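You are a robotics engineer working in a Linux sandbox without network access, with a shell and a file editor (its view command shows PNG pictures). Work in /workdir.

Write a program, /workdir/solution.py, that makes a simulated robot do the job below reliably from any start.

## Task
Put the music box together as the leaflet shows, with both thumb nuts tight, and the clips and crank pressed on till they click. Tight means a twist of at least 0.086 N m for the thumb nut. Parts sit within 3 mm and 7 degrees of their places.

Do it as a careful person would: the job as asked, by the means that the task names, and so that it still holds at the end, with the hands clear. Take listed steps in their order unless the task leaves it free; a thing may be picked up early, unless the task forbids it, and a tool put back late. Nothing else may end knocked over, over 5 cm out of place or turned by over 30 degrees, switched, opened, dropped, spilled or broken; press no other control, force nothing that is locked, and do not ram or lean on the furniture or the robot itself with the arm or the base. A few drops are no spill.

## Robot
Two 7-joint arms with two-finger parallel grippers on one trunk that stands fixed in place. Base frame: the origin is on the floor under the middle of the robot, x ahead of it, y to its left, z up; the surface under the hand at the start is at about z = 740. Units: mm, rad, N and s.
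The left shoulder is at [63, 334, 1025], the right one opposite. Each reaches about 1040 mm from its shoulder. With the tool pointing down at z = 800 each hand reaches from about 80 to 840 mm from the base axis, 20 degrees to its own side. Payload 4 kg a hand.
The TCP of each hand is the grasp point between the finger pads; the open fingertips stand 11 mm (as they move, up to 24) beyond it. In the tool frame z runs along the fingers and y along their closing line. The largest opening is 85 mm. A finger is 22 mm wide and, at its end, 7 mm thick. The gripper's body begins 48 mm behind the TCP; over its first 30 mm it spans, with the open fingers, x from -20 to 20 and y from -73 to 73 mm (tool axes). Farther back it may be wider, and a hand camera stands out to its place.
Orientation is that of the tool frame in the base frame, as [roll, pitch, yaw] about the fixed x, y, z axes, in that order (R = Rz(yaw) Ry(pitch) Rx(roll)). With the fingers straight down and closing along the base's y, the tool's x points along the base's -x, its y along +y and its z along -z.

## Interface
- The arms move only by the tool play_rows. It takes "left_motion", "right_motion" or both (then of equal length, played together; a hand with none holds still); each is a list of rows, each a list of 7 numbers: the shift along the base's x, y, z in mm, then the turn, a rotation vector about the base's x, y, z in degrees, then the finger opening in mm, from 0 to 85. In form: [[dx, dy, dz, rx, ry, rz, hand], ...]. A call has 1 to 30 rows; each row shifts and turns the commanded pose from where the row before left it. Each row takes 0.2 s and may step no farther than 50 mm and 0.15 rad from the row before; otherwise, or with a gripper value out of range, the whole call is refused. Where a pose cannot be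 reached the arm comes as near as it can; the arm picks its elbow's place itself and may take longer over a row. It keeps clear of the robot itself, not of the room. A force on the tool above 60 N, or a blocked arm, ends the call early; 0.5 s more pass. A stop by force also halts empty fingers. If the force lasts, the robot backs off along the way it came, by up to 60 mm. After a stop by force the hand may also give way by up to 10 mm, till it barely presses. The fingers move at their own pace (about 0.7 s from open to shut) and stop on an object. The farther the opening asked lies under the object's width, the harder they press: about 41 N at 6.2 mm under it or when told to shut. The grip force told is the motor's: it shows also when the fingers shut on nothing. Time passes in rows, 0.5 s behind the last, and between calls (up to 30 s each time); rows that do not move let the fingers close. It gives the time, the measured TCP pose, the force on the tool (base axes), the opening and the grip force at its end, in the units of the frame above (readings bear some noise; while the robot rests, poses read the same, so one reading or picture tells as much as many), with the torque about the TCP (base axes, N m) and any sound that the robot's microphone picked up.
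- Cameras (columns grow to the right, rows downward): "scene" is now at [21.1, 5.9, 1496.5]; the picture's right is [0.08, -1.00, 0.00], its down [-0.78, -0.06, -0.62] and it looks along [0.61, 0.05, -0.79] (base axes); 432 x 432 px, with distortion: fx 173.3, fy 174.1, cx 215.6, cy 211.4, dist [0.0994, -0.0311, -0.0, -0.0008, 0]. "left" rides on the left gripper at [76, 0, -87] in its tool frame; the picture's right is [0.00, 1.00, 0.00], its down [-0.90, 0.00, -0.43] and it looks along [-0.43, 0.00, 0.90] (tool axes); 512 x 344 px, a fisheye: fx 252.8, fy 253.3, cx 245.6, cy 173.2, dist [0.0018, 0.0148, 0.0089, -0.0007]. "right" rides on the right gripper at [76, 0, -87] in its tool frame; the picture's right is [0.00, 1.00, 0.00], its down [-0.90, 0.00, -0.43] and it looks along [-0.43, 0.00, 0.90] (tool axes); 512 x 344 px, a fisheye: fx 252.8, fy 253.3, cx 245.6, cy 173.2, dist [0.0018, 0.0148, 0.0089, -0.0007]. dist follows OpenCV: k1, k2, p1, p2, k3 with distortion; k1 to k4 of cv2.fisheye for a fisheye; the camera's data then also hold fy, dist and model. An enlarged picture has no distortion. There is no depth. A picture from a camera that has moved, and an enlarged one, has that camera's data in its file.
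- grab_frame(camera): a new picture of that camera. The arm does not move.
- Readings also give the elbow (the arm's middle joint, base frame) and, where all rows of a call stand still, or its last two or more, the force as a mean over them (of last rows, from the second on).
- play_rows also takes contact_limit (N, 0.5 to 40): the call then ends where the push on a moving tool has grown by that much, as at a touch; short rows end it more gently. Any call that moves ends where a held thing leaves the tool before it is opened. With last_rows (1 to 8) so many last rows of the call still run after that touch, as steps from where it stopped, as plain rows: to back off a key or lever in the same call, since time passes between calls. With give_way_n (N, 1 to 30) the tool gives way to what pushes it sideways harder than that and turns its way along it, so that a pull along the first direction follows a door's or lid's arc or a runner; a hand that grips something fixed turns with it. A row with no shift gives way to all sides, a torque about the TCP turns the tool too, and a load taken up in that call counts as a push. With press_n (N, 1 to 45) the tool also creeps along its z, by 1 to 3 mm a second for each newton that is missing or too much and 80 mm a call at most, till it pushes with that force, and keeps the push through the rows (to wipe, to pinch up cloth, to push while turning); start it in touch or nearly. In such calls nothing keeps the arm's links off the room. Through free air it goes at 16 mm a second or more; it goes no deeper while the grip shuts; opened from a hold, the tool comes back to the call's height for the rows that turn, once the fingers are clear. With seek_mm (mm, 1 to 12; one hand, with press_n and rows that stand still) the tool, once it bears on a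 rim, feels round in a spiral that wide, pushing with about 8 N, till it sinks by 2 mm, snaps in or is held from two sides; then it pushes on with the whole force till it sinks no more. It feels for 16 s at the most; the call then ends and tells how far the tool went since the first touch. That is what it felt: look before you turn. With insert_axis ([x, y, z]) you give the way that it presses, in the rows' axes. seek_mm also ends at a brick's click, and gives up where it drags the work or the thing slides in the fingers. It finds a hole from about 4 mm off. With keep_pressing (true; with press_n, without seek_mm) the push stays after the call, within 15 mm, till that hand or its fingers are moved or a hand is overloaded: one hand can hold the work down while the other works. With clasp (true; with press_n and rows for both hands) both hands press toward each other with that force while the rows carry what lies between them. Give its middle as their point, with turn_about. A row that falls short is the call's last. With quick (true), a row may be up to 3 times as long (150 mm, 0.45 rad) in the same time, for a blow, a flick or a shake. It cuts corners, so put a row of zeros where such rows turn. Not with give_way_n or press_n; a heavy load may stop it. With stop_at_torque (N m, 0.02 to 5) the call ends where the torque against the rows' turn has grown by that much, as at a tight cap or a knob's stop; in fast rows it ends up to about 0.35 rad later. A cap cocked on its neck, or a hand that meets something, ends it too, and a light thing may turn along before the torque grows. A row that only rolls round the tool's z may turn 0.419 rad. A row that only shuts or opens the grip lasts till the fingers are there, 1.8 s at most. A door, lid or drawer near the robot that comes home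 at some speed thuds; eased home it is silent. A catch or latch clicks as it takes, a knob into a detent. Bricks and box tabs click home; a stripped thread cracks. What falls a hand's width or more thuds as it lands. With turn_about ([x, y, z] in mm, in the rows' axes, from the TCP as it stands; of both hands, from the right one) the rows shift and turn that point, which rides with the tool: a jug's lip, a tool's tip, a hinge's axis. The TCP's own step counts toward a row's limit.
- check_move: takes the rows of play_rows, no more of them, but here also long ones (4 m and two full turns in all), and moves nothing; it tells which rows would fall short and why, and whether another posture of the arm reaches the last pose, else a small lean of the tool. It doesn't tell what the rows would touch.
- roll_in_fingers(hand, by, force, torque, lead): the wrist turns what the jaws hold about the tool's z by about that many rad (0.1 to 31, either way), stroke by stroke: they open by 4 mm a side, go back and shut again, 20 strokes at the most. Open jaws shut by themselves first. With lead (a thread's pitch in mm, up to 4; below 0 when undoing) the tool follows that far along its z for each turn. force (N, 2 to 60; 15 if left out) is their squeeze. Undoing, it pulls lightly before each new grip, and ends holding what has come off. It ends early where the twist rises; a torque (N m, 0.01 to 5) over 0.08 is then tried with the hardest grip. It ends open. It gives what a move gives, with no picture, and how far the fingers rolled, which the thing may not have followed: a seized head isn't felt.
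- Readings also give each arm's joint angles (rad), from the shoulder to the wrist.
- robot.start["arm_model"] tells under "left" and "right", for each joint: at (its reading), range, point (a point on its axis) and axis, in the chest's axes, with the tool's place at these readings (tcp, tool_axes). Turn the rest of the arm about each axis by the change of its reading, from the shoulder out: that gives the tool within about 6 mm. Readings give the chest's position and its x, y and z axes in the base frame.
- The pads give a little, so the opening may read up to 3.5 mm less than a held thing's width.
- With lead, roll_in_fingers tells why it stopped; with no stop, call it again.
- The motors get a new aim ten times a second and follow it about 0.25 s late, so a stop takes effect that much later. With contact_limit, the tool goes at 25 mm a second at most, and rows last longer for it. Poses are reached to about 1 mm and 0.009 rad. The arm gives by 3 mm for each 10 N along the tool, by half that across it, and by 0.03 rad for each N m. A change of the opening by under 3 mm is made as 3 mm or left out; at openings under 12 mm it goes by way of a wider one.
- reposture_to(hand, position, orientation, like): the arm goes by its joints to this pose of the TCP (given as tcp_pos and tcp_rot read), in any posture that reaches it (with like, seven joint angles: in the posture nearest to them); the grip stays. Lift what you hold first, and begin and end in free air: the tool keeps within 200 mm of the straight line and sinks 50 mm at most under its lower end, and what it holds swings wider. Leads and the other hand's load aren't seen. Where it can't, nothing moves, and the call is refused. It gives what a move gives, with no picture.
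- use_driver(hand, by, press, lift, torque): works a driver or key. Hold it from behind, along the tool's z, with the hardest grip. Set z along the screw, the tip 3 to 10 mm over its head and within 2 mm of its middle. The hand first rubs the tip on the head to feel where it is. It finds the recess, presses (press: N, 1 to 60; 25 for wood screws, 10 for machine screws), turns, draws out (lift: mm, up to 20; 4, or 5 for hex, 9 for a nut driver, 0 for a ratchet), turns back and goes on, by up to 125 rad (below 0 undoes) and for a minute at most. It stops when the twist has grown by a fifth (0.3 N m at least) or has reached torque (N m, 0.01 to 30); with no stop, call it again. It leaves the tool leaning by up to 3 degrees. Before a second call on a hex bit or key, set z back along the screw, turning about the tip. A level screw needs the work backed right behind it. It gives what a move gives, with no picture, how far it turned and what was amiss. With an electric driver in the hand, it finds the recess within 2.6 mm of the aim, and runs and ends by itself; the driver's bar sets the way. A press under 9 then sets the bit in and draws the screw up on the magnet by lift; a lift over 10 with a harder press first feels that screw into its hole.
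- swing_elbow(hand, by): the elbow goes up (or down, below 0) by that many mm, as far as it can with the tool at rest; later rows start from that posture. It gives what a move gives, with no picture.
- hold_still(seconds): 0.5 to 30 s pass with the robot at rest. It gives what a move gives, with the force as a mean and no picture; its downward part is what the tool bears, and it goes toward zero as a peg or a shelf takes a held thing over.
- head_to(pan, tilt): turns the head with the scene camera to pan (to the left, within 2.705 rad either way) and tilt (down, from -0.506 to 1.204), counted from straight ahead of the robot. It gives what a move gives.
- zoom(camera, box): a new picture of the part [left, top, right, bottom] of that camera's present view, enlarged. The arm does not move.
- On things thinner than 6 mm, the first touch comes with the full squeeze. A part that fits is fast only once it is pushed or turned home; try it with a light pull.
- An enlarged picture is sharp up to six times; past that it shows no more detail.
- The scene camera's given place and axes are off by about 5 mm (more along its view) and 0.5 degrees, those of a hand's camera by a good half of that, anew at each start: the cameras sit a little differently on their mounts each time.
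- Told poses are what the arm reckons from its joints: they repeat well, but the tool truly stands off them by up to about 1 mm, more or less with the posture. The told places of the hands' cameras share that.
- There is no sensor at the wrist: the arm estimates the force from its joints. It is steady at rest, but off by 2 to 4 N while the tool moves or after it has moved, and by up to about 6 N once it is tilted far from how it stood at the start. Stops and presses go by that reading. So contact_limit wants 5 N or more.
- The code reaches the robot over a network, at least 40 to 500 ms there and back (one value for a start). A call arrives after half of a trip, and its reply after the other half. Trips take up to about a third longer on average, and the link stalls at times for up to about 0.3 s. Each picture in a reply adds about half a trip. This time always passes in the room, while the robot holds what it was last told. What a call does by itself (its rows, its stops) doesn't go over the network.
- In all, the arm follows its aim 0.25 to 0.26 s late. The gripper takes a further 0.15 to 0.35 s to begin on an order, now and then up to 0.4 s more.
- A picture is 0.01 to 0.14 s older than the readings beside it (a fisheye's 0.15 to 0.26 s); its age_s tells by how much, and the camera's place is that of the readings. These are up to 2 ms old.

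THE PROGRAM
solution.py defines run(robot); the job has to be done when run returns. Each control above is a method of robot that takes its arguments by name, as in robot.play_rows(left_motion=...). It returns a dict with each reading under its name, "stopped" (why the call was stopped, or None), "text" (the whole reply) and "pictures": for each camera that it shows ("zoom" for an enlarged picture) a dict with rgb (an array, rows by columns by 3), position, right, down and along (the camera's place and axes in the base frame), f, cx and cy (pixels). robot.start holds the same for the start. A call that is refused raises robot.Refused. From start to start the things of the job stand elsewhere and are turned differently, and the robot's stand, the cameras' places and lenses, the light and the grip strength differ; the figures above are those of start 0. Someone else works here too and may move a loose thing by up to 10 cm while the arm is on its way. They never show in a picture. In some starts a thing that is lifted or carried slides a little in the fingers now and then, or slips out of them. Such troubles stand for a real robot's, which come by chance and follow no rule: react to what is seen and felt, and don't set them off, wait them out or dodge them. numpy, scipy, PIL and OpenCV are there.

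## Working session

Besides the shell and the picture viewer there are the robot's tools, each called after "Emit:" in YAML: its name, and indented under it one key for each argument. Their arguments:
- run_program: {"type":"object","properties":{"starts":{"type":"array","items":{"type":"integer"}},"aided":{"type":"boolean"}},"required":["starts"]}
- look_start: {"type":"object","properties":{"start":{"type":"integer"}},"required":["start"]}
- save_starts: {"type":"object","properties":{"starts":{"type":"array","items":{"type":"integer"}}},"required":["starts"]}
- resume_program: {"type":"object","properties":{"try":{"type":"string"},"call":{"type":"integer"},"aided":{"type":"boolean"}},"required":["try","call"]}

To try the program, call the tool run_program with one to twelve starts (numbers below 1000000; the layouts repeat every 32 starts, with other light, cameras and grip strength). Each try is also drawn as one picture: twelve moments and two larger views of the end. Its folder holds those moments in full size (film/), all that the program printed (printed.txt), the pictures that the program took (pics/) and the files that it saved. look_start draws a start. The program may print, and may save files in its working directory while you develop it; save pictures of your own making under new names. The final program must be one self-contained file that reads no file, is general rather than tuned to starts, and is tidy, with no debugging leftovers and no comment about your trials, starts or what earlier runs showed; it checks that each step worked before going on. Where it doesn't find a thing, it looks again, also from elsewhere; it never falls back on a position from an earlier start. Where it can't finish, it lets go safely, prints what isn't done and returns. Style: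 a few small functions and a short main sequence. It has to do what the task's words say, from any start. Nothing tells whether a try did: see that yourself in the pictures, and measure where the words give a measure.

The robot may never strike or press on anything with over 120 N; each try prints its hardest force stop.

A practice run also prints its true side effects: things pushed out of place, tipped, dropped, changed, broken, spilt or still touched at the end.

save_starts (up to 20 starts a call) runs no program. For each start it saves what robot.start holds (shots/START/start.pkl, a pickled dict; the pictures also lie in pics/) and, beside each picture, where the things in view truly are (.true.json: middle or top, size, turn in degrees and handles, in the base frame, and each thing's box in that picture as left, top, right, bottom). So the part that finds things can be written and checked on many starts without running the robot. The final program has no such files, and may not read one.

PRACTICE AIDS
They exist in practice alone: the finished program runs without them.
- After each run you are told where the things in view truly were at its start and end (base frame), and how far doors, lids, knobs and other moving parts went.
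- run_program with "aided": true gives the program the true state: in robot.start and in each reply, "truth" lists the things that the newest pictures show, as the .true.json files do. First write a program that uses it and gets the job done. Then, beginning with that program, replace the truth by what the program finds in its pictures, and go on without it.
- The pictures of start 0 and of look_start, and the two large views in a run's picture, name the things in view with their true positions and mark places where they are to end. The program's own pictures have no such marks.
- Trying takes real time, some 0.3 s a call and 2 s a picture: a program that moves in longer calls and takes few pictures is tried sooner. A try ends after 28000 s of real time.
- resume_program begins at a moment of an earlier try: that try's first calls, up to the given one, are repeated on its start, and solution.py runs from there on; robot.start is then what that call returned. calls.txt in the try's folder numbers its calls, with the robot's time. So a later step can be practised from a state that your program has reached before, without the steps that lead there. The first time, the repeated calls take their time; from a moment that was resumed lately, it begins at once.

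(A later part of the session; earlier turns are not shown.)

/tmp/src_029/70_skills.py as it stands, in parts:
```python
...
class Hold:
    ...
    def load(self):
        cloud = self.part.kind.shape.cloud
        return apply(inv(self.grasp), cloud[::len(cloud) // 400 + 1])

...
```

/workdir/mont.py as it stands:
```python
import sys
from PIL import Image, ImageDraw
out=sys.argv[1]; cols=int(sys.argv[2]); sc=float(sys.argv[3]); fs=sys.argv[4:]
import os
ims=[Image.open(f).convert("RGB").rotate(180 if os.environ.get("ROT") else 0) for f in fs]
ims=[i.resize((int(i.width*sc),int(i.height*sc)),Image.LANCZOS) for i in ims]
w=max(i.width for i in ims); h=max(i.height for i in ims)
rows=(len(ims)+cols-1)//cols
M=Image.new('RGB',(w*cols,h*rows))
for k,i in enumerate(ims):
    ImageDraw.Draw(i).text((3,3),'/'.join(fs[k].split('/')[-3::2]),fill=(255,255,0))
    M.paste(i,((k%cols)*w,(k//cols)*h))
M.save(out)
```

```bash
cd /workdir && sed -n 1,140p src/40_arms.py && cat dd.py && ls shots | head -30 && ls shots/0 shots/0/pics && ls runs/029_start24/pics runs/029_start20/pics | head -60
```

```text
# ---------------------------------------------------------------- the robot (poses in the kit's frame)

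class Trouble(Exception):
    """A step did not work out."""


class Stuck(Trouble):
    """A part neither goes home nor can be taken away again."""


class Link:
    """The robot, with its latest readings."""

    def __init__(self, robot):
        self.robot, self.readings, self.clicked, self.popped = robot, dict(robot.start), False, False

    def call(self, name, **arguments):
        try:
            reply = getattr(self.robot, name)(**arguments)
        except self.robot.Refused as refusal:
            raise Trouble(f'{name} was refused: {refusal}') from None
        self.readings.update(reply)
        self.clicked |= any(sound in str(reply.get('heard')) for sound in ('snap', 'click'))
        self.popped |= 'pop' in str(reply.get('heard'))
        return reply


class Camera:
    def __init__(self, link, name):
        self.link, self.name, self.lens = link, name, link.robot.start['pictures'][name]
        self.base = frame(-MAT_Z * Z)   # where the robot stands, as this camera sees the kit
        self.error = frame()            # how the camera sits off its told place

    def zoom(self, offset, half):
        """An enlarged picture; its offset from the lens's axis and its half width count in focal lengths."""
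        half = np.clip(self.lens['f'] * half, 39, 168)
        centre = (self.lens['cx'], self.lens['cy']) + self.lens['f'] * offset
        centre = np.clip(centre, half, self.lens['rgb'].shape[1::-1] - half)
        reply = self.link.call('zoom', camera=self.name, box=np.r_[centre - half, centre + half].round().astype(int).tolist())
        view = View(reply['pictures']['zoom'])
        view.pose = self.base @ view.pose @ self.error
        return view


class Arm(Camera):
    def __init__(self, link, name):
        super().__init__(link, name)
        model = link.readings['arm_model'][name]
        points, axes = np.array(model['point']), np.array(model['axis'])
        limbs = np.diff([*points[1::2], model['tcp']], axis=0)
        self.shoulder, self.lengths = points[1] + link.readings['chest position'], norm(limbs)
        self.outward, self.signs = int(np.sign(self.shoulder[1])), np.ones(7)
        self.signs[::2] = np.sign(dot(axes[::2], np.array([Z, *limbs])))
        self.mount = inv(self.pose) @ self.base @ View(self.lens).pose
        self.gap = OPEN

    def read(self, name):
        return self.link.readings[f'{self.name}_{name}']

    @property
    def pose(self):
        return self.base @ frame(self.read('tcp_pos'), Rotation.from_euler('xyz', self.read('tcp_rot')).as_matrix())

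    @property
    def home(self):
        return self.base @ frame((330, 560 * self.outward, MAT_Z + 290)) @ turn(X, 180)

    def posture(self, tools):
        """Near enough the joint angles for tool poses, with the elbow up; and where the wrist then is."""
        upper, fore, hand = self.lengths
        tools = inv(self.base) @ tools
        along = tools[..., :3, 2]
        wrist = tools[..., :3, 3] - hand * along - self.shoulder
        span, toward = norm(wrist)[..., None], unit(wrist)
        ahead = np.clip((upper ** 2 - fore ** 2 + span ** 2) / (2 * span * upper), -0.9999, 0.9999)
        first = ahead * toward + np.sqrt(1 - ahead ** 2) * unit(Z - toward[..., 2:] * toward)
        second = unit(wrist - upper * first)
        hinges = np.cross(Z, first), np.cross(first, second), np.cross(second, along)
        joints = [angle_about(Z, Y, hinges[0]), np.radians(between(Z, first)),
                  angle_about(first, *hinges[:2]), np.radians(between(first, second)),
                  angle_about(second, *hinges[1:]), np.radians(between(second, along)),
                  angle_about(along, hinges[2], -tools[..., :3, 1])]
        return np.stack(joints, -1) * self.signs, wrist + self.shoulder

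    def strain(self, tools):
        """How awkward tool poses are for this arm; endless where they are out of its reach."""
        joints, wrist = self.posture(tools)
        joints, span, full = np.abs(joints), norm(wrist - self.shoulder), self.lengths[:2].sum()
        return (2 * beyond(span, full - 70, full - 3) + beyond(span, 360, 275) + beyond(wrist[..., 0], 300, 190)
                + beyond(joints[..., 4], 1.3, 2.5) + beyond(joints[..., 5], 1.6, 1.96) + beyond(joints[..., 5], 0.7, 0.2)
                + beyond(joints[..., 6], 1.8, 2.8) + beyond(-self.outward * wrist[..., 1], 0, 320))

    def rows(self, poses, pace):
        rows, poses = [], inv(self.base) @ np.array(poses)
        for a, b in zip(poses, poses[1:]):
            twist = twist_between(a, b, a[:3, 3])
            count = int(max(norm(twist[3:]) / pace, norm(twist[:3]) / 0.145)) + 1
            rows += [np.r_[twist[3:] / count, np.degrees(twist[:3]) / count, self.gap].tolist()] * count
        return rows

    def play(self, *poses, pace=35, pause=0, **options):
        """Goes through poses in straight lines, at so many mm a row, and then stands for some rows."""
        rows = self.rows([self.pose, *poses], pace) + [[0.0] * 6 + [self.gap]] * pause
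        for start in range(0, len(rows), 30):
            reply = self.link.call('play_rows', **{f'{self.name}_motion': rows[start:start + 30]}, **options)
            if reply['stopped']:
                break
        return reply

    def glide(self, *poses, pace=35):
        """Goes through poses in free air. After a push, the first stretch only takes the load off."""
        for way in (poses, *[poses[-1:]] * 3):
            stopped = self.play(*way, pace=pace, pause=1)['stopped']
            if stopped:
                raise Trouble(f'the {self.name} arm was {stopped}')
            if norm((poses[-1] - self.pose)[:3, 3]) < 2.5 and apart(poses[-1], self.pose) < 1.5:
                return
        raise Trouble(f'the {self.name} arm does not get there')

    def feel(self, tool, limit=7):
        """Goes slowly toward a pose till something is in the way; tells by how much it falls short."""
        for _ in range(4):
            before = self.pose
            if not self.play(tool, pace=2.5, pause=2, contact_limit=limit)['stopped'] or norm((before - self.pose)[:3, 3]) < 1.2:
                break
        return norm((tool - self.pose)[:3, 3])

    def press(self, direction, force, wipe=None, **options):
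        """Pushes with a force, standing still or wiping sideways by some way."""
        way, pause = ([], 7) if wipe is None else ([frame(wipe) @ self.pose], 2)
        self.play(*way, pace=0.6, pause=pause, press_n=force, insert_axis=(direction @ self.base[:3, :3]).tolist(), **options)

    def raise_elbow(self):
        sag = self.shoulder[2] + self.lengths[0] * np.cos(self.posture(self.pose)[0][1]) - self.read('elbow')[2]
        if sag > 30:
            self.link.call('swing_elbow', hand=self.name, by=float(sag))

    def set_gap(self, gap):
        gap = float(np.clip(gap, 0, OPEN))
        if gap != self.gap:
from dv import *
import pickle
def mkview(d):
    v=View.__new__(View); v.pose=d['pose']; v.f=d['f']; v.centre=d['centre']; v.rgb=d['rgb'].astype(np.float32); v.size=np.array(v.rgb.shape[1::-1]); v.slopes={}; v.tool=d['tool']
    v.screens=[] if v.tool is None else [(Shape(fingers(d.get('gap',85),tip_of(d.get('gap',85)))),v.tool,.7)]
    return v
def data(s):
    D=pickle.load(open(f'/workdir/data/{s}.pkl','rb')); D['views']=[(t,mkview(d)) for t,d in D['views']]; return D
def data2(s):
    D=data(s); c=D['case']@inv(D['case_head'])
    for t,v in D['views']:
        if t in('head','mid','wide'): v.told=v.pose; v.pose=c@v.pose
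    return D
def of(D,tag): return [v for t,v in D['views'] if t==tag or t[0]==tag]
STARTS=(1,2,3,7,8,9,10,12,14,16,18)
KINDS={k.name:k for k in (CYLINDER,CLIP,FLYWHEEL,BLOCK,COMB,NUT,DRAWER,CRANK,COVER)}
GT=pickle.load(open('/workdir/data/gt.pkl','rb'))
def rec(path):
    d=pickle.load(open(path,'rb')); vs=[]
    for w in d['views']:
        v=mkview({**w,'tool':None}); v.tool=w['tool']
        for bx,rd,p,m in w['screens']:
            s=Shape([]); s.boxes,s.rods=bx,rd; v.screens.append((s,p,m))
        vs.append(v)
    d['views']=vs; return d
def recs(run,name,stereo=None):
    import re
    for f in sorted(glob.glob(f'/workdir/runs/{run}*/log.txt')):
        for m in re.finditer(r' d(\d+) (match|recognise) %s ([\d.]+)'%name,open(f).read()):
            d=rec(f.replace('log.txt','d%03d.pkl'%int(m[1]))); d['id']=f.split('start')[1].split('/')[0]+'d'+m[1]
            if stereo is None or stereo==(len(d['views'])>1): yield d
0
1
10
11
12
13
14
15
16
17
18
19
2
3
4
5
6
7
8
9
shots/0:
pics
start.pkl

shots/0/pics:
000_left.json
000_left.png
000_left.true.json
000_right.json
000_right.png
000_right.true.json
000_scene.json
000_scene.png
000_scene.true.json
runs/029_start20/pics:
000_left.json
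000_left.png
000_right.json
000_right.png
000_scene.json
000_scene.png
006_zoom.json
006_zoom.png
007_zoom.json
007_zoom.png
008_zoom.json
008_zoom.png
009_zoom.json
009_zoom.png
010_zoom.json
010_zoom.png
013_zoom.json
013_zoom.png
015_zoom.json
015_zoom.png
018_zoom.json
018_zoom.png
022_zoom.json
022_zoom.png
024_zoom.json
024_zoom.png
027_zoom.json
027_zoom.png
031_zoom.json
031_zoom.png
033_zoom.json
033_zoom.png
036_zoom.json
036_zoom.png
038_zoom.json
038_zoom.png
041_zoom.json
041_zoom.png
043_zoom.json
043_zoom.png
046_zoom.json
046_zoom.png
048_zoom.json
048_zoom.png
053_zoom.json
053_zoom.png
056_zoom.json
056_zoom.png
059_zoom.json
059_zoom.png
061_zoom.json
061_zoom.png
064_zoom.json
064_zoom.png
066_zoom.json
066_zoom.png
069_zoom.json
069_zoom.png
071_zoom.json
```

Emit:
save_starts:
  starts: [20,21,22,23,24,25,26,27,28,29,30,31,32,33,34,35,36,37,38,39]

```text
shots/20: start.pkl, pics/000_scene.true.json, pics/000_right.true.json, pics/000_left.true.json
shots/21: start.pkl, pics/000_scene.true.json, pics/000_right.true.json, pics/000_left.true.json
shots/22: start.pkl, pics/000_scene.true.json, pics/000_right.true.json, pics/000_left.true.json
shots/23: start.pkl, pics/000_scene.true.json, pics/000_right.true.json, pics/000_left.true.json
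shots/24: start.pkl, pics/000_scene.true.json, pics/000_right.true.json, pics/000_left.true.json
shots/25: start.pkl, pics/000_scene.true.json, pics/000_right.true.json, pics/000_left.true.json
shots/26: start.pkl, pics/000_scene.true.json, pics/000_right.true.json, pics/000_left.true.json
shots/27: start.pkl, pics/000_scene.true.json, pics/000_right.true.json, pics/000_left.true.json
shots/28: start.pkl, pics/000_scene.true.json, pics/000_right.true.json, pics/000_left.true.json
shots/29: start.pkl, pics/000_scene.true.json, pics/000_right.true.json, pics/000_left.true.json
shots/30: start.pkl, pics/000_scene.true.json, pics/000_right.true.json, pics/000_left.true.json
shots/31: start.pkl, pics/000_scene.true.json, pics/000_right.true.json, pics/000_left.true.json
shots/32: start.pkl, pics/000_scene.true.json, pics/000_right.true.json, pics/000_left.true.json
shots/33: start.pkl, pics/000_scene.true.json, pics/000_right.true.json, pics/000_left.true.json
shots/34: start.pkl, pics/000_scene.true.json, pics/000_right.true.json, pics/000_left.true.json
shots/35: start.pkl, pics/000_scene.true.json, pics/000_right.true.json, pics/000_left.true.json
shots/36: start.pkl, pics/000_scene.true.json, pics/000_right.true.json, pics/000_left.true.json
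shots/37: start.pkl, pics/000_scene.true.json, pics/000_right.true.json, pics/000_left.true.json
shots/38: start.pkl, pics/000_scene.true.json, pics/000_right.true.json, pics/000_left.true.json
shots/39: start.pkl, pics/000_scene.true.json, pics/000_right.true.json, pics/000_left.true.json
```

```bash
cd /workdir && rm -f v/a.png && python3 mont.py v/a.png 4 0.7 shots/24/pics/000_scene.png shots/25/pics/000_scene.png shots/33/pics/000_scene.png shots/36/pics/000_scene.png runs/029_start24/pics/006_zoom.png runs/029_start25/pics/006_zoom.png shots/24/pics/000_left.png shots/24/pics/000_right.png; python3 -c "
import json
j=json.load(open('shots/24/pics/000_scene.true.json')); print(json.dumps(j)[:1800])"
```

```text
{"time_s": 0.0, "things": [{"name": "pin cylinder", "centre": [806.0, 178.0, 772.0], "size": [34.0, 34.0, 183.0], "yaw": -2.0, "tilt": 90, "foot_top_z": [752.0, 792.0], "box": [132, 224, 166, 233]}, {"name": "comb block", "centre": [529.0, -161.0, 758.0], "size": [70.0, 22.0, 20.0], "yaw": -136.0, "tilt": 14, "foot_top_z": [740.0, 775.0], "box": [212, 250, 226, 263]}, {"name": "steel comb", "centre": [619.0, 94.0, 759.0], "size": [70.0, 44.0, 6.0], "yaw": -92.0, "tilt": 0, "foot_top_z": [756.0, 762.0], "box": [159, 247, 173, 257]}, {"name": "flywheel", "centre": [552.0, -244.0, 767.0], "size": [22.0, 22.0, 38.0], "yaw": 10.0, "tilt": 0, "foot_top_z": [748.0, 786.0]}, {"name": "trinket drawer", "centre": [589.0, -486.0, 766.0], "size": [62.0, 84.0, 28.0], "yaw": -175.0, "tilt": 4, "foot_top_z": [749.0, 783.0], "box": [265, 228, 283, 242]}, {"name": "clear cover", "centre": [765.0, -500.0, 789.0], "size": [178.0, 108.0, 82.0], "yaw": -143.0, "tilt": 0, "foot_top_z": [748.0, 830.0], "box": [249, 206, 278, 226]}, {"name": "bearing clip", "centre": [678.0, 72.0,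 754.0], "size": [12.0, 34.0, 17.0], "yaw": 149.0, "tilt": 90, "foot_top_z": [748.0, 760.0], "box": [167, 241, 174, 246]}, {"name": "bearing clip", "centre": [607.0, 171.0, 754.0], "size": [12.0, 34.0, 17.0], "yaw": -42.0, "tilt": 90, "foot_top_z": [748.0, 760.0], "box": [147, 256, 154, 262]}, {"name": "thumb nut", "centre": [540.0, 277.0, 751.0], "size": [22.0, 22.0, 15.0], "yaw": 86.0, "tilt": 25, "foot_top_z": [739.0, 763.0], "box": [121, 274, 129, 280]}, {"name": "thumb nut", "centre": [722.0, 314.0, 750.0], "size": [22.0, 22.0, 15.0], "yaw": 5.0, "tilt": 90, "foot_top_z": [736.0, 765.0]}, {"name": "crank", "centre": [611.0, -364.0, 763.0], "size": [16.0, 40.0, 39.0], "yaw": -150.0, "tilt": 30, "foot_top_z": [736.
```

View /workdir/v/a.png

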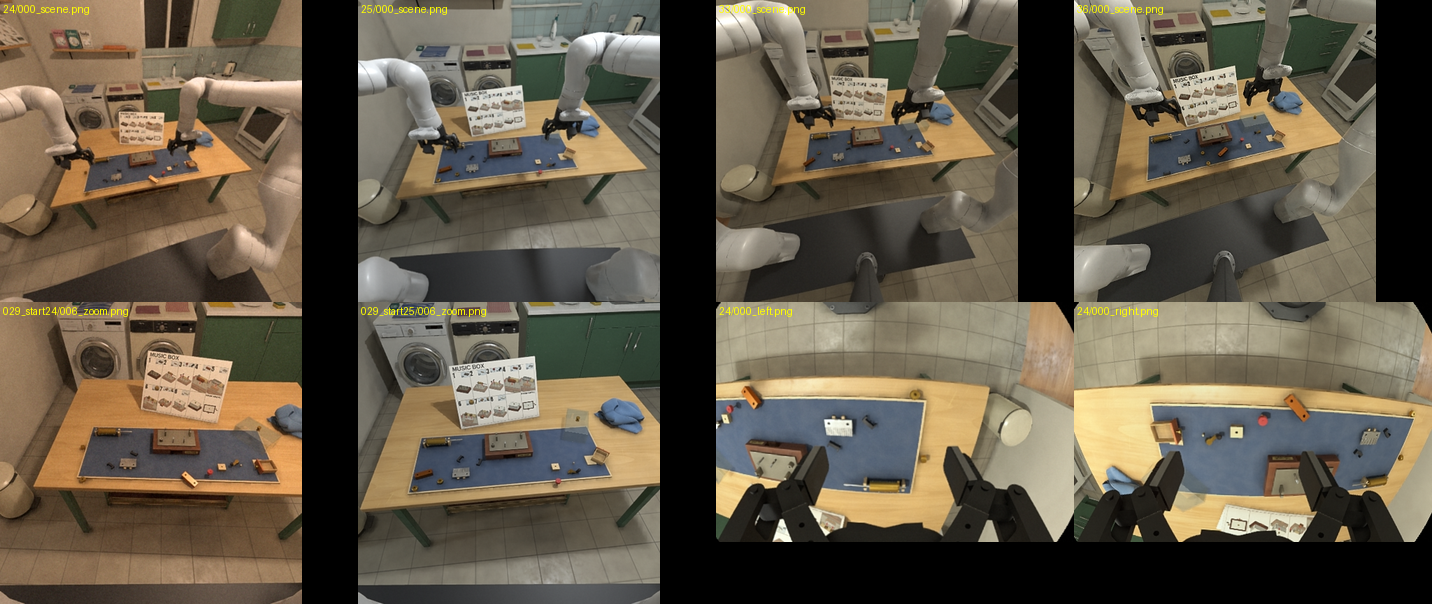

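```bash
cd /workdir && cat runs/029_start20/pics/006_zoom.json; echo; head -30 runs/029_start20/calls.txt | cut -c1-150; sed -n 140,230p src/40_arms.py; cat dv.py; cat dbg.py | head -60
```

```text
{"position": [24.5, -0.2, 1501.0], "right": [-0.0026, -1.0, 0.0], "down": [-0.7513, 0.0019, -0.6599], "along": [0.6599, -0.0017, -0.7513], "f": 312.6, "cx": 215.7, "cy": 215.7, "age_s": 0.046}
1 6.1 s reposture_to
2 12.1 s reposture_to
3 13.3 s head_to
4 13.5 s zoom
5 15.0 s zoom
6 15.2 s zoom
7 15.3 s zoom
8 15.5 s zoom
9 29.6 s play_rows
10 29.7 s zoom
11 32.6 s play_rows
12 32.8 s zoom
13 34.7 s play_rows
14 34.9 s zoom
15 39.3 s reposture_to
16 42.8 s play_rows
17 42.9 s zoom
18 46.5 s play_rows
19 46.6 s zoom
20 48.6 s play_rows
21 48.7 s zoom
22 53.1 s reposture_to
23 57.0 s play_rows
24 57.1 s zoom
25 59.1 s play_rows
26 59.3 s zoom
27 66.4 s play_rows
28 66.5 s zoom
29 68.5 s play_rows
30 68.5 s zoom
        if gap != self.gap:
            self.gap = gap
            self.play(pause=3)

    def go_home(self):
        home = inv(self.base) @ self.home
        self.link.call('reposture_to', hand=self.name, position=home[:3, 3].tolist(), like=self.posture(self.home)[0].tolist(),
                       orientation=Rotation.from_matrix(home[:3, :3]).as_euler('xyz').tolist())

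    def picture(self, point, radius):
        """An enlarged picture of a ball of space."""
        sight, gap = apply(inv(self.pose @ self.mount), point), self.read('finger_gap')
        view = self.zoom(np.radians(between(sight, Z)) * unit(sight[:2]), np.arctan(radius / norm(sight)))
        view.tool = view.pose @ inv(self.mount)
        view.screens = [(Shape(fingers(gap, tip_of(gap)) + BODY[:1]), view.tool, 0.7)]
        return view

    def calibrate(self):
        """Finds how the camera truly sits, from where it sees the open fingers; tells whether that worked."""
        view = self.picture(self.pose[:3, 3], 70)
        view.screens = [(Shape(mirrored((-12, 50, -60), (9, 70, 6), 1, 'black')), view.tool, 0)]
        tool, score = match(pads(self.read('finger_gap')), view.tool, [view], (0.3, 0.3, 0.3, 3.5, 3.5, 3.5), fine=0.5)
        if score > 0.62:
            self.error, self.mount = self.error @ inv(self.mount) @ inv(tool) @ view.pose, inv(tool) @ view.pose
        return score > 0.62


# dev: loads src and adds drawing + dimension fitting
from dev import *
import os
for _f in sorted(glob.glob('/workdir/src/*.py')): exec(compile(open(_f).read(),_f,'exec'))
def draw(view,items,crop=None,size=500,gamma=.75):
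    pts=[]
    for shape,pose in items:
        p,t,w=shape.outline(apply(inv(pose),view.eye)); p=apply(pose,p); s=view.shows(p); pts.append((view.project(p[s]),w[s]))
    im=(255*(view.rgb/255)**gamma).astype(np.uint8)
    if crop and len(pts[0][0]):
        a=pts[0][0]; c=(a.min(0)+a.max(0))/2; h=(a.max(0)-a.min(0)).max()/2*crop
    else: c=view.size/2; h=view.size.max()/2
    k=size/2/h; M=np.array([[k,0,size/2-k*c[0]],[0,k,size/2-k*c[1]]])
    im=cv2.warpAffine(im,M,(size,size),flags=cv2.INTER_CUBIC)
    for a,w in pts:
        for (u,v),ww in zip(a@M[:,:2].T+M[:,2],w): cv2.circle(im,(int(u*16),int(v*16)),10,(0,255,0) if ww>.9 else (255,0,255),-1,cv2.LINE_AA,4)
    return im
def fit_dims(make,dims,groups,free,iters=4,reaches=(2,1.5,1,.7),faint=.02):
    """groups: list of [pose,[views]]; each has own pose"""
    dims=dict(dims)
    for it in range(iters):
        sh=make(**dims); reach=reaches[min(it,len(reaches)-1)]
        alt=[make(**{**dims,k:dims[k]+.02}) for k in free]
        H=np.eye(len(free))/2**2; g=np.zeros(len(free))
        from scipy.spatial import cKDTree
        sc=[]
        for G in groups:
            G[0],s=fit(sh,G[0],G[1],(reach*1.5,reach,reach)); sc.append(s)
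            rows=[];ws=[];es=[]
            for i,v in enumerate(G[1]):
                mid=apply(G[0],sh.middle); px=max(reach*v.scale(mid),2.5)
                p,r,e,w,c=edge_errors(sh,G[0],v,px)
                J=[]
                for a in alt:
                    q=apply(G[0],a.outline(apply(inv(G[0]),v.eye))[0]); d,ix=cKDTree(q).query(p)
                    J.append(np.where(d<.1,dot(q[ix]-p,r)/.02,0))
                ex=np.zeros((len(p),3*len(G[1]))); ex[:,3*i:3*i+3]=r
                rows.append(np.c_[np.array(J).T,np.cross(p-mid,r),r,ex]); ws.append(w*c/(e**2+(.3*px)**2)); es.append(e)
            A=np.vstack(rows);w=np.concatenate(ws);e=np.concatenate(es); n=len(free)
            N=A.T@(A*w[:,None]); b=A.T@(e*w); N[n:,n:]+=np.diag(np.r_[np.ones(6)*1e-2,np.ones(3*len(G[1]))*25]); 
            K=N[:n,n:]@inv(N[n:,n:]); H+=N[:n,:n]-K@N[n:,:n]; g+=b[:n]-K@b[n:]
        st=np.linalg.solve(H,g)
        for k,s in zip(free,st): dims[k]+=float(s)
    sd=np.sqrt(np.diag(inv(H)))
    print(' '.join(f'{k}={dims[k]:.2f}({s:.2f})' for k,s in zip(free,sd)),'\nscores',np.array(sc))
    return dims
# ---- development hooks (not part of the final program)
import pickle, time as _time, traceback
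from PIL import Image
np.set_printoptions(precision=2,suppress=True,linewidth=200)
_LOG=open('log.txt','w'); _N=[0]; _CALLS=[0]; _T0=_time.process_time()
def log(*a): print(*a,file=_LOG,flush=True)
def brief(p): return f'{p[:3,3]} r{np.degrees(rotvec(p))}'
def _draw(view,items,size=512):
    im=(255*(view.rgb/255)**.75).astype(np.uint8); k=size/im.shape[0]; im=cv2.resize(im,None,fx=k,fy=k)
    for shape,pose in items:
        p,t,w=shape.outline(apply(inv(pose),view.eye)); p=apply(pose,p); s=view.shows(p)
        for (u,v),ww in zip((view.project(p[s])+.5)*k-.5,w[s]): cv2.circle(im,(int(u*16),int(v*16)),9,(0,255,0) if ww>.9 else (255,0,255),-1,cv2.LINE_AA,4)
    return im
def shot(view,items,name):
    _N[0]+=1; im=_draw(view,items); cv2.putText(im,f'{_N[0]} {name}',(4,18),0,.6,(255,255,0),2); Image.fromarray(im).save(f'd{_N[0]:03d}.jpg',quality=88); return _N[0]
_NAMES={id(k.shape):k.name.split()[-1] for k in KIT}; _NAMES.update({id(CASE):'case',id(BOARD):'board'})
_depth=[0]
def _wrap(f):
    def g(shape,pose,views,*a,**k):
        _depth[0]+=1
        try: r=f(shape,pose,views,*a,**k)
        finally: _depth[0]-=1
        if _depth[0]==0:
            sh=getattr(shape,'shape',shape); nm=_NAMES.get(id(sh),'other')
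            n=shot(views[-1],[(sh,r[0])],f'{nm} {r[1]:.2f}')
            kind=[k for k in KIT if k.shape is sh]; q=kind[0].like(r[0],pose) if kind else r[0]
            tw=twist_between(pose,q,apply(pose,sh.middle))
            log(f'  d{n} {f.__name__} {nm} {r[1]:.2f} at {apply(q,sh.middle)} moved {tw[3:]} {np.degrees(tw[:3])}')
            pickle.dump(dict(name=nm,prior=pose,pose=r[0],score=r[1],args=a,views=[dict(pose=v.pose,f=v.f,centre=v.centre,rgb=v.rgb.astype(np.uint8),tool=getattr(v,'tool',None),
              screens=[(s.boxes,s.rods,p,m) for s,p,m in v.screens]) for v in views]),open(f'd{n:03d}.pkl','wb')) if KEEP else 0
        return r
    return g
KEEP=True
match=_wrap(match); recognise=_wrap(recognise)
_in_hand=in_hand
def in_hand(kind,pose,view):
    def match(shape,p,views):
        q,s=_in_hand(kind,pose,view); return view.tool@q,s
    q,s=_wrap(match)(kind.shape,view.tool@pose,[view.within(inv(view.tool))]); return inv(view.tool)@q,s
_SEEN={}
def _truth(r):
    try:
        T=r.get('truth') or []; T=T.get('things',T) if isinstance(T,dict) else T
        for t in T:
            p=np.array(t.get('centre',t.get('middle')),float); old=_SEEN.setdefault(t['name'],[])
            if not any(norm(p-q)<3.5 for q in old):
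                old.append(p); log('  TRUTH',t['name'],apply(_ARMS[0].base,p).round(),{k:v for k,v in t.items() if 'yaw' in k or 'tilt' in k})
    except Exception as e: log('  truth?',e,str(r.get('truth'))[:200])
_fb=Bench.find_board
def find_board(self): _fb(self); _SEEN.clear(); log('LEAF',[apply(p,np.array([0,0,150.])).round() for s,p in self.fixtures[1:]],'kit',inv(self.arms[0].base)[:3,3].round())
Bench.find_board=find_board
_call=Link.call
def _logged(self,name,**a):
    _CALLS[0]+=1
    try: r=_call(self,name,**a)
    except Trouble as t: log('  REFUSED',t); raise
    _truth(r)
    if name not in('zoom','head_to'):
        side=a.get('hand') or ('left' if 'left_motion' in a else 'right'); arm=[x for x in _ARMS if x.name==side][0]
        rows=np.array(a.get(side+'_motion',[[0]*7])); opts={k:v for k,v in a.items() if k not in('left_motion','right_motion','position','orientation','like','hand')}
```

Emit:
save_starts:
  starts: [1000,1001,1002,1003,1004,1005,1006,1007,1008,1009,1010,1011,1012,1013,1014,1015,1016,1017,1018,1019]

```text
shots/1000: start.pkl, pics/000_scene.true.json, pics/000_right.true.json, pics/000_left.true.json
shots/1001: start.pkl, pics/000_scene.true.json, pics/000_right.true.json, pics/000_left.true.json
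shots/1002: start.pkl, pics/000_scene.true.json, pics/000_right.true.json, pics/000_left.true.json
shots/1003: start.pkl, pics/000_scene.true.json, pics/000_right.true.json, pics/000_left.true.json
shots/1004: start.pkl, pics/000_scene.true.json, pics/000_right.true.json, pics/000_left.true.json
shots/1005: start.pkl, pics/000_scene.true.json, pics/000_right.true.json, pics/000_left.true.json
shots/1006: start.pkl, pics/000_scene.true.json, pics/000_right.true.json, pics/000_left.true.json
shots/1007: start.pkl, pics/000_scene.true.json, pics/000_right.true.json, pics/000_left.true.json
shots/1008: start.pkl, pics/000_scene.true.json, pics/000_right.true.json, pics/000_left.true.json
shots/1009: start.pkl, pics/000_scene.true.json, pics/000_right.true.json, pics/000_left.true.json
shots/1010: start.pkl, pics/000_scene.true.json, pics/000_right.true.json, pics/000_left.true.json
shots/1011: start.pkl, pics/000_scene.true.json, pics/000_right.true.json, pics/000_left.true.json
shots/1012: start.pkl, pics/000_scene.true.json, pics/000_right.true.json, pics/000_left.true.json
shots/1013: start.pkl, pics/000_scene.true.json, pics/000_right.true.json, pics/000_left.true.json
shots/1014: start.pkl, pics/000_scene.true.json, pics/000_right.true.json, pics/000_left.true.json
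shots/1015: start.pkl, pics/000_scene.true.json, pics/000_right.true.json, pics/000_left.true.json
shots/1016: start.pkl, pics/000_scene.true.json, pics/000_right.true.json, pics/000_left.true.json
shots/1017: start.pkl, pics/000_scene.true.json, pics/000_right.true.json, pics/000_left.true.json
shots/1018: start.pkl, pics/000_scene.true.json, pics/000_right.true.json, pics/000_left.true.json
shots/1019: start.pkl, pics/000_scene.true.json, pics/000_right.true.json, pics/000_left.true.json
```

```bash
cd /workdir && cat > m_cast.py <<'E'
from dd import *
np.set_printoptions(precision=2,suppress=True,linewidth=200)
M=np.array([[1 / 3, 1, 0], [1 / 3, -1, 1], [1 / 3, 0, -1]])
def tones(f): return np.log(cv2.GaussianBlur(np.array(Image.open(f).convert('RGB'),np.float32), (0, 0), 0.7) + 8) @ M
def near(t,u):
    m=(np.abs(t-u)<(.7,.1,.12)).all(-1); return np.median(t[m],0) if m.any() else u,m.mean()
def bluest(t,share=.04):
    t=t.reshape(-1,3); return np.median(t[t[:,2]<np.quantile(t[:,2],share)],0)
if __name__=='__main__':
  import sys
  R={}
  for d in sorted(glob.glob('shots/*'),key=lambda d:int(d[6:])):
    line=d[6:].rjust(5)
    for c in('scene','left','right'):
        t=tones(f'{d}/pics/000_{c}.png'); u=bluest(t,.02 if c=='scene' else .04)
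        for _ in range(3): u,s=near(t,u)
        o,so=near(t,np.array([4.35,-.09,-.14]))
        line+=f'  {u[0]:.2f} {u[1]:+.2f} {u[2]:+.2f} {s:.2f} (old {so/s:.2f} {np.abs(o-u)[1:].max():.2f})'; R.setdefault(c,[]).append(u)
    print(line)
  for c in R: a=np.array(R[c]); print(c,a.mean(0),a.std(0),a.min(0),a.max(0))
E
OMP_NUM_THREADS=1 python3 m_cast.py
```

```text
    0  4.44 -0.08 -0.14 0.03 (old 1.00 0.00)  4.51 -0.08 -0.16 0.17 (old 1.01 0.00)  4.52 -0.06 -0.11 0.14 (old 0.97 0.00)
    1  4.53 -0.06 -0.12 0.04 (old 0.96 0.00)  4.68 -0.04 -0.13 0.27 (old 0.98 0.00)  4.65 -0.04 -0.12 0.31 (old 0.97 0.00)
    2  4.58 -0.09 -0.12 0.03 (old 0.97 0.00)  4.61 -0.09 -0.11 0.16 (old 0.99 0.00)  4.70 -0.09 -0.11 0.27 (old 0.97 0.00)
    3  4.58 -0.10 -0.15 0.03 (old 0.99 0.00)  4.71 -0.10 -0.14 0.19 (old 1.01 0.00)  4.42 -0.10 -0.20 0.22 (old 1.02 0.00)
    4  4.37 -0.08 -0.12 0.05 (old 0.98 0.00)  4.44 -0.11 -0.15 0.20 (old 1.02 0.00)  4.53 -0.09 -0.14 0.22 (old 1.02 0.00)
    5  4.53 -0.14 -0.18 0.04 (old 1.00 0.00)  4.50 -0.15 -0.16 0.20 (old 1.02 0.00)  4.72 -0.13 -0.16 0.19 (old 0.98 0.00)
    6  4.44 -0.06 -0.07 0.03 (old 0.86 0.01)  4.43 -0.09 -0.07 0.21 (old 0.95 0.00)  4.61 -0.07 -0.10 0.21 (old 0.96 0.00)
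    7  4.25 -0.05 -0.10 0.04 (old 0.94 0.00)  4.33 -0.08 -0.12 0.19 (old 0.99 0.00)  4.31 -0.00 -0.09 0.33 (old 0.81 0.00)
    8  4.35 -0.07 -0.10 0.03 (old 0.95 0.00)  4.60 -0.07 -0.11 0.15 (old 0.99 0.00)  4.57 -0.05 -0.09 0.14 (old 0.95 0.00)
    9  4.27 -0.11 -0.18 0.05 (old 1.01 0.00)  4.24 -0.09 -0.16 0.21 (old 1.00 0.00)  4.56 -0.09 -0.17 0.25 (old 1.05 0.00)
   10  4.42 -0.08 -0.10 0.03 (old 0.94 0.00)  4.35 -0.13 -0.13 0.18 (old 0.99 0.00)  4.64 -0.16 -0.13 0.21 (old 0.98 0.00)
   11  4.57 -0.17 -0.19 0.04 (old 1.33 0.02)  4.51 -0.07 -0.15 0.16 (old 1.00 0.00)  4.70 -0.08 -0.16 0.19 (old 0.99 0.00)
   12  4.36 -0.09 -0.15 0.03 (old 1.01 0.00)  4.45 -0.06 -0.18 0.20 (old 0.99 0.00)  4.52 -0.08 -0.13 0.23 (old 1.00 0.00)
   13  4.49 -0.06 -0.10 0.03 (old 0.93 0.00)  4.71 -0.07 -0.11 0.18 (old 0.98 0.00)  4.87 -0.06 -0.10 0.17 (old 0.91 0.00)
   14  4.59 -0.05 -0.12 0.04 (old 0.91 0.00)  4.73 -0.08 -0.13 0.24 (old 1.00 0.00)  4.83 -0.06 -0.11 0.24 (old 0.92 0.00)
   15  4.40 -0.08 -0.12 0.03 (old 0.97 0.00)  4.60 -0.07 -0.14 0.15 (old 0.99 0.00)  4.72 -0.08 -0.14 0.20 (old 0.98 0.00)
   16  4.36 -0.11 -0.15 0.03 (old 0.98 0.00)  4.46 -0.13 -0.15 0.20 (old 1.01 0.00)  4.48 -0.09 -0.13 0.22 (old 0.99 0.00)
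   17  4.47 -0.13 -0.14 0.04 (old 0.95 0.00)  4.65 -0.05 -0.12 0.16 (old 0.95 0.00)  4.66 -0.13 -0.14 0.17 (old 1.01 0.00)
   18  4.29 -0.15 -0.20 0.04 (old 2.86 0.17)  4.48 -0.08 -0.14 0.26 (old 1.00 0.00)  4.46 -0.11 -0.19 0.32 (old 1.03 0.00)
   19  4.53 -0.14 -0.15 0.04 (old 0.93 0.00)  4.60 -0.11 -0.14 0.19 (old 1.01 0.00)  4.62 -0.13 -0.16 0.21 (old 1.00 0.00)
   20  4.36 -0.10 -0.14 0.03 (old 0.98 0.00)  4.52 -0.10 -0.15 0.17 (old 1.01 0.00)  4.61 -0.08 -0.12 0.22 (old 0.98 0.00)
   21  4.48 -0.07 -0.10 0.03 (old 0.94 0.00)  4.61 -0.09 -0.11 0.16 (old 0.98 0.00)  4.79 -0.09 -0.11 0.25 (old 0.96 0.00)
   22  4.37 -0.06 -0.13 0.05 (old 0.96 0.00)  4.47 -0.08 -0.14 0.16 (old 1.00 0.00)  4.38 -0.04 -0.13 0.24 (old 0.96 0.00)
   23  4.33 -0.06 -0.12 0.03 (old 0.97 0.00)  4.51 -0.04 -0.09 0.16 (old 0.96 0.00)  4.59 -0.08 -0.13 0.18 (old 1.00 0.00)
   24  4.43 +0.05 -0.03 0.03 (old 0.05 0.07)  4.72 -0.13 -0.14 0.14 (old 1.01 0.00)  4.71 -0.12 -0.12 0.17 (old 0.98 0.00)
   25  4.51 -0.14 -0.20 0.04 (old 1.96 0.13)  4.61 -0.06 -0.13 0.19 (old 0.99 0.00)  4.74 -0.11 -0.17 0.18 (old 1.02 0.00)
   26  4.58 -0.06 -0.12 0.03 (old 0.95 0.00)  4.72 -0.05 -0.09 0.20 (old 0.95 0.00)  4.74 -0.06 -0.10 0.20 (old 0.95 0.00)
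   27  4.34 -0.07 -0.09 0.03 (old 0.93 0.00)  4.42 -0.12 -0.12 0.18 (old 0.98 0.00)  4.52 -0.06 -0.09 0.26 (old 0.96 0.00)
   28  4.56 -0.10 -0.18 0.04 (old 1.01 0.00)  4.70 -0.09 -0.18 0.17 (old 1.02 0.00)  4.78 -0.12 -0.20 0.22 (old 1.01 0.00)
   29  4.39 -0.11 -0.15 0.03 (old 0.96 0.00)  4.17 -0.17 -0.21 0.15 (old 0.93 0.00)  4.51 -0.11 -0.17 0.19 (old 1.01 0.00)
   30  4.34 -0.07 -0.13 0.03 (old 0.98 0.00)  4.62 -0.05 -0.11 0.17 (old 0.98 0.00)  4.61 -0.07 -0.11 0.21 (old 0.96 0.00)
   31  4.43 -0.10 -0.14 0.05 (old 1.00 0.00)  4.64 -0.06 -0.15 0.21 (old 1.00 0.00)  4.65 -0.13 -0.17 0.19 (old 1.03 0.00)
   32  4.45 -0.09 -0.15 0.04 (old 1.02 0.00)  4.37 -0.05 -0.13 0.17 (old 0.98 0.00)  4.59 -0.06 -0.14 0.20 (old 0.99 0.00)
   33  4.38 -0.08 -0.11 0.03 (old 0.96 0.00)  4.35 -0.09 -0.10 0.19 (old 0.98 0.00)  4.61 -0.07 -0.10 0.17 (old 0.98 0.00)
   34  4.53 -0.08 -0.14 0.03 (old 1.00 0.00)  4.50 -0.10 -0.18 0.15 (old 1.02 0.00)  4.65 -0.11 -0.18 0.17 (old 1.01 0.00)
   35  4.49 -0.07 -0.16 0.03 (old 0.97 0.00)  4.64 -0.03 -0.14 0.13 (old 0.94 0.00)  4.69 -0.08 -0.17 0.17 (old 1.00 0.00)
   36  4.39 -0.11 -0.12 0.04 (old 0.94 0.00)  4.48 -0.08 -0.10 0.20 (old 0.98 0.00)  4.56 -0.07 -0.10 0.20 (old 0.99 0.00)
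   37  4.49 -0.05 -0.12 0.03 (old 0.96 0.00)  4.61 -0.04 -0.10 0.18 (old 0.95 0.00)  4.70 -0.06 -0.12 0.20 (old 0.95 0.00)
   38  4.27 -0.08 -0.13 0.03 (old 0.99 0.00)  4.44 -0.05 -0.10 0.16 (old 0.97 0.00)  4.62 -0.09 -0.13 0.22 (old 0.99 0.00)
   39  4.44 -0.09 -0.12 0.05 (old 0.97 0.00)  4.56 -0.13 -0.16 0.19 (old 1.03 0.00)  4.66 -0.11 -0.17 0.26 (old 1.00 0.00)
 1000  4.37 -0.05 -0.10 0.04 (old 0.91 0.00)  4.50 -0.09 -0.14 0.15 (old 1.01 0.00)  4.58 -0.05 -0.13 0.15 (old 0.98 0.00)
 1001  4.31 -0.11 -0.12 0.03 (old 0.93 0.00)  4.61 -0.09 -0.15 0.20 (old 1.02 0.00)  4.64 -0.09 -0.16 0.24 (old 1.02 0.00)
 1002  4.26 -0.08 -0.12 0.03 (old 0.97 0.00)  4.47 -0.10 -0.18 0.17 (old 1.03 0.00)  4.48 -0.10 -0.18 0.24 (old 1.04 0.00)
 1003  4.37 -0.04 -0.12 0.04 (old 0.91 0.00)  4.44 -0.08 -0.12 0.16 (old 1.00 0.00)  4.53 -0.05 -0.11 0.18 (old 0.96 0.00)
 1004  4.48 -0.06 -0.08 0.04 (old 0.93 0.00)  4.52 -0.08 -0.09 0.18 (old 0.97 0.00)  4.73 -0.08 -0.10 0.21 (old 0.95 0.00)
 1005  4.60 -0.08 -0.13 0.04 (old 0.99 0.00)  4.55 -0.10 -0.13 0.17 (old 1.00 0.00)  4.81 -0.08 -0.13 0.17 (old 0.95 0.00)
 1006  4.49 -0.08 -0.10 0.03 (old 0.95 0.00)  4.62 -0.01 -0.08 0.15 (old 0.90 0.00)  4.77 -0.06 -0.11 0.08 (old 0.92 0.00)
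 1007  4.42 -0.06 -0.10 0.04 (old 0.94 0.00)  4.40 -0.05 -0.10 0.17 (old 0.97 0.00)  4.64 -0.10 -0.15 0.16 (old 1.01 0.00)
 1008  4.32 -0.05 -0.10 0.04 (old 0.95 0.00)  4.37 -0.08 -0.13 0.21 (old 1.00 0.00)  4.79 -0.05 -0.12 0.24 (old 0.95 0.00)
 1009  4.44 -0.07 -0.12 0.03 (old 0.97 0.00)  4.66 -0.10 -0.16 0.22 (old 1.03 0.00)  4.61 -0.11 -0.18 0.23 (old 1.06 0.00)
 1010  4.28 -0.04 -0.09 0.05 (old 0.92 0.00)  4.23 -0.07 -0.12 0.29 (old 0.98 0.00)  4.45 -0.04 -0.10 0.22 (old 0.98 0.00)
 1011  4.29 -0.08 -0.17 0.03 (old 1.00 0.00)  4.47 -0.07 -0.13 0.21 (old 0.99 0.00)  4.64 -0.06 -0.13 0.19 (old 0.98 0.00)
 1012  4.32 -0.08 -0.11 0.04 (old 0.97 0.00)  4.45 -0.04 -0.08 0.24 (old 0.97 0.00)  4.57 -0.07 -0.10 0.21 (old 1.00 0.00)
 1013  4.54 -0.05 -0.09 0.03 (old 0.91 0.00)  4.64 -0.07 -0.11 0.16 (old 0.97 0.00)  4.82 -0.09 -0.13 0.20 (old 0.98 0.00)
 1014  4.46 -0.05 -0.12 0.05 (old 0.94 0.00)  4.48 -0.10 -0.15 0.14 (old 1.01 0.00)  4.53 -0.12 -0.17 0.19 (old 1.00 0.00)
 1015  4.31 -0.11 -0.14 0.04 (old 0.93 0.00)  4.38 -0.13 -0.15 0.19 (old 1.01 0.00)  4.55 -0.08 -0.11 0.29 (old 1.00 0.00)
 1016  4.33 -0.07 -0.12 0.02 (old 0.96 0.00)  4.42 -0.06 -0.14 0.18 (old 0.99 0.00)  4.55 -0.09 -0.15 0.12 (old 1.01 0.00)
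 1017  4.56 -0.07 -0.15 0.03 (old 1.00 0.00)  4.76 -0.12 -0.17 0.15 (old 1.01 0.00)  4.68 -0.09 -0.16 0.15 (old 1.01 0.00)
 1018  4.54 -0.07 -0.09 0.05 (old 0.92 0.00)  4.58 -0.04 -0.07 0.22 (old 0.94 0.00)  4.55 -0.06 -0.11 0.28 (old 0.98 0.00)
 1019  4.30 -0.03 -0.10 0.04 (old 0.87 0.00)  4.44 -0.07 -0.11 0.18 (old 0.98 0.00)  4.48 -0.06 -0.10 0.24 (old 0.97 0.00)
scene [ 4.42 -0.08 -0.13] [0.1  0.03 0.03] [ 4.25 -0.17 -0.2 ] [ 4.6   0.05 -0.03]
left [ 4.52 -0.08 -0.13] [0.13 0.03 0.03] [ 4.17 -0.17 -0.21] [ 4.76 -0.01 -0.07]
right [ 4.62 -0.08 -0.13] [0.12 0.03 0.03] [ 4.31 -0.16 -0.2 ] [ 4.87 -0.   -0.09]
```

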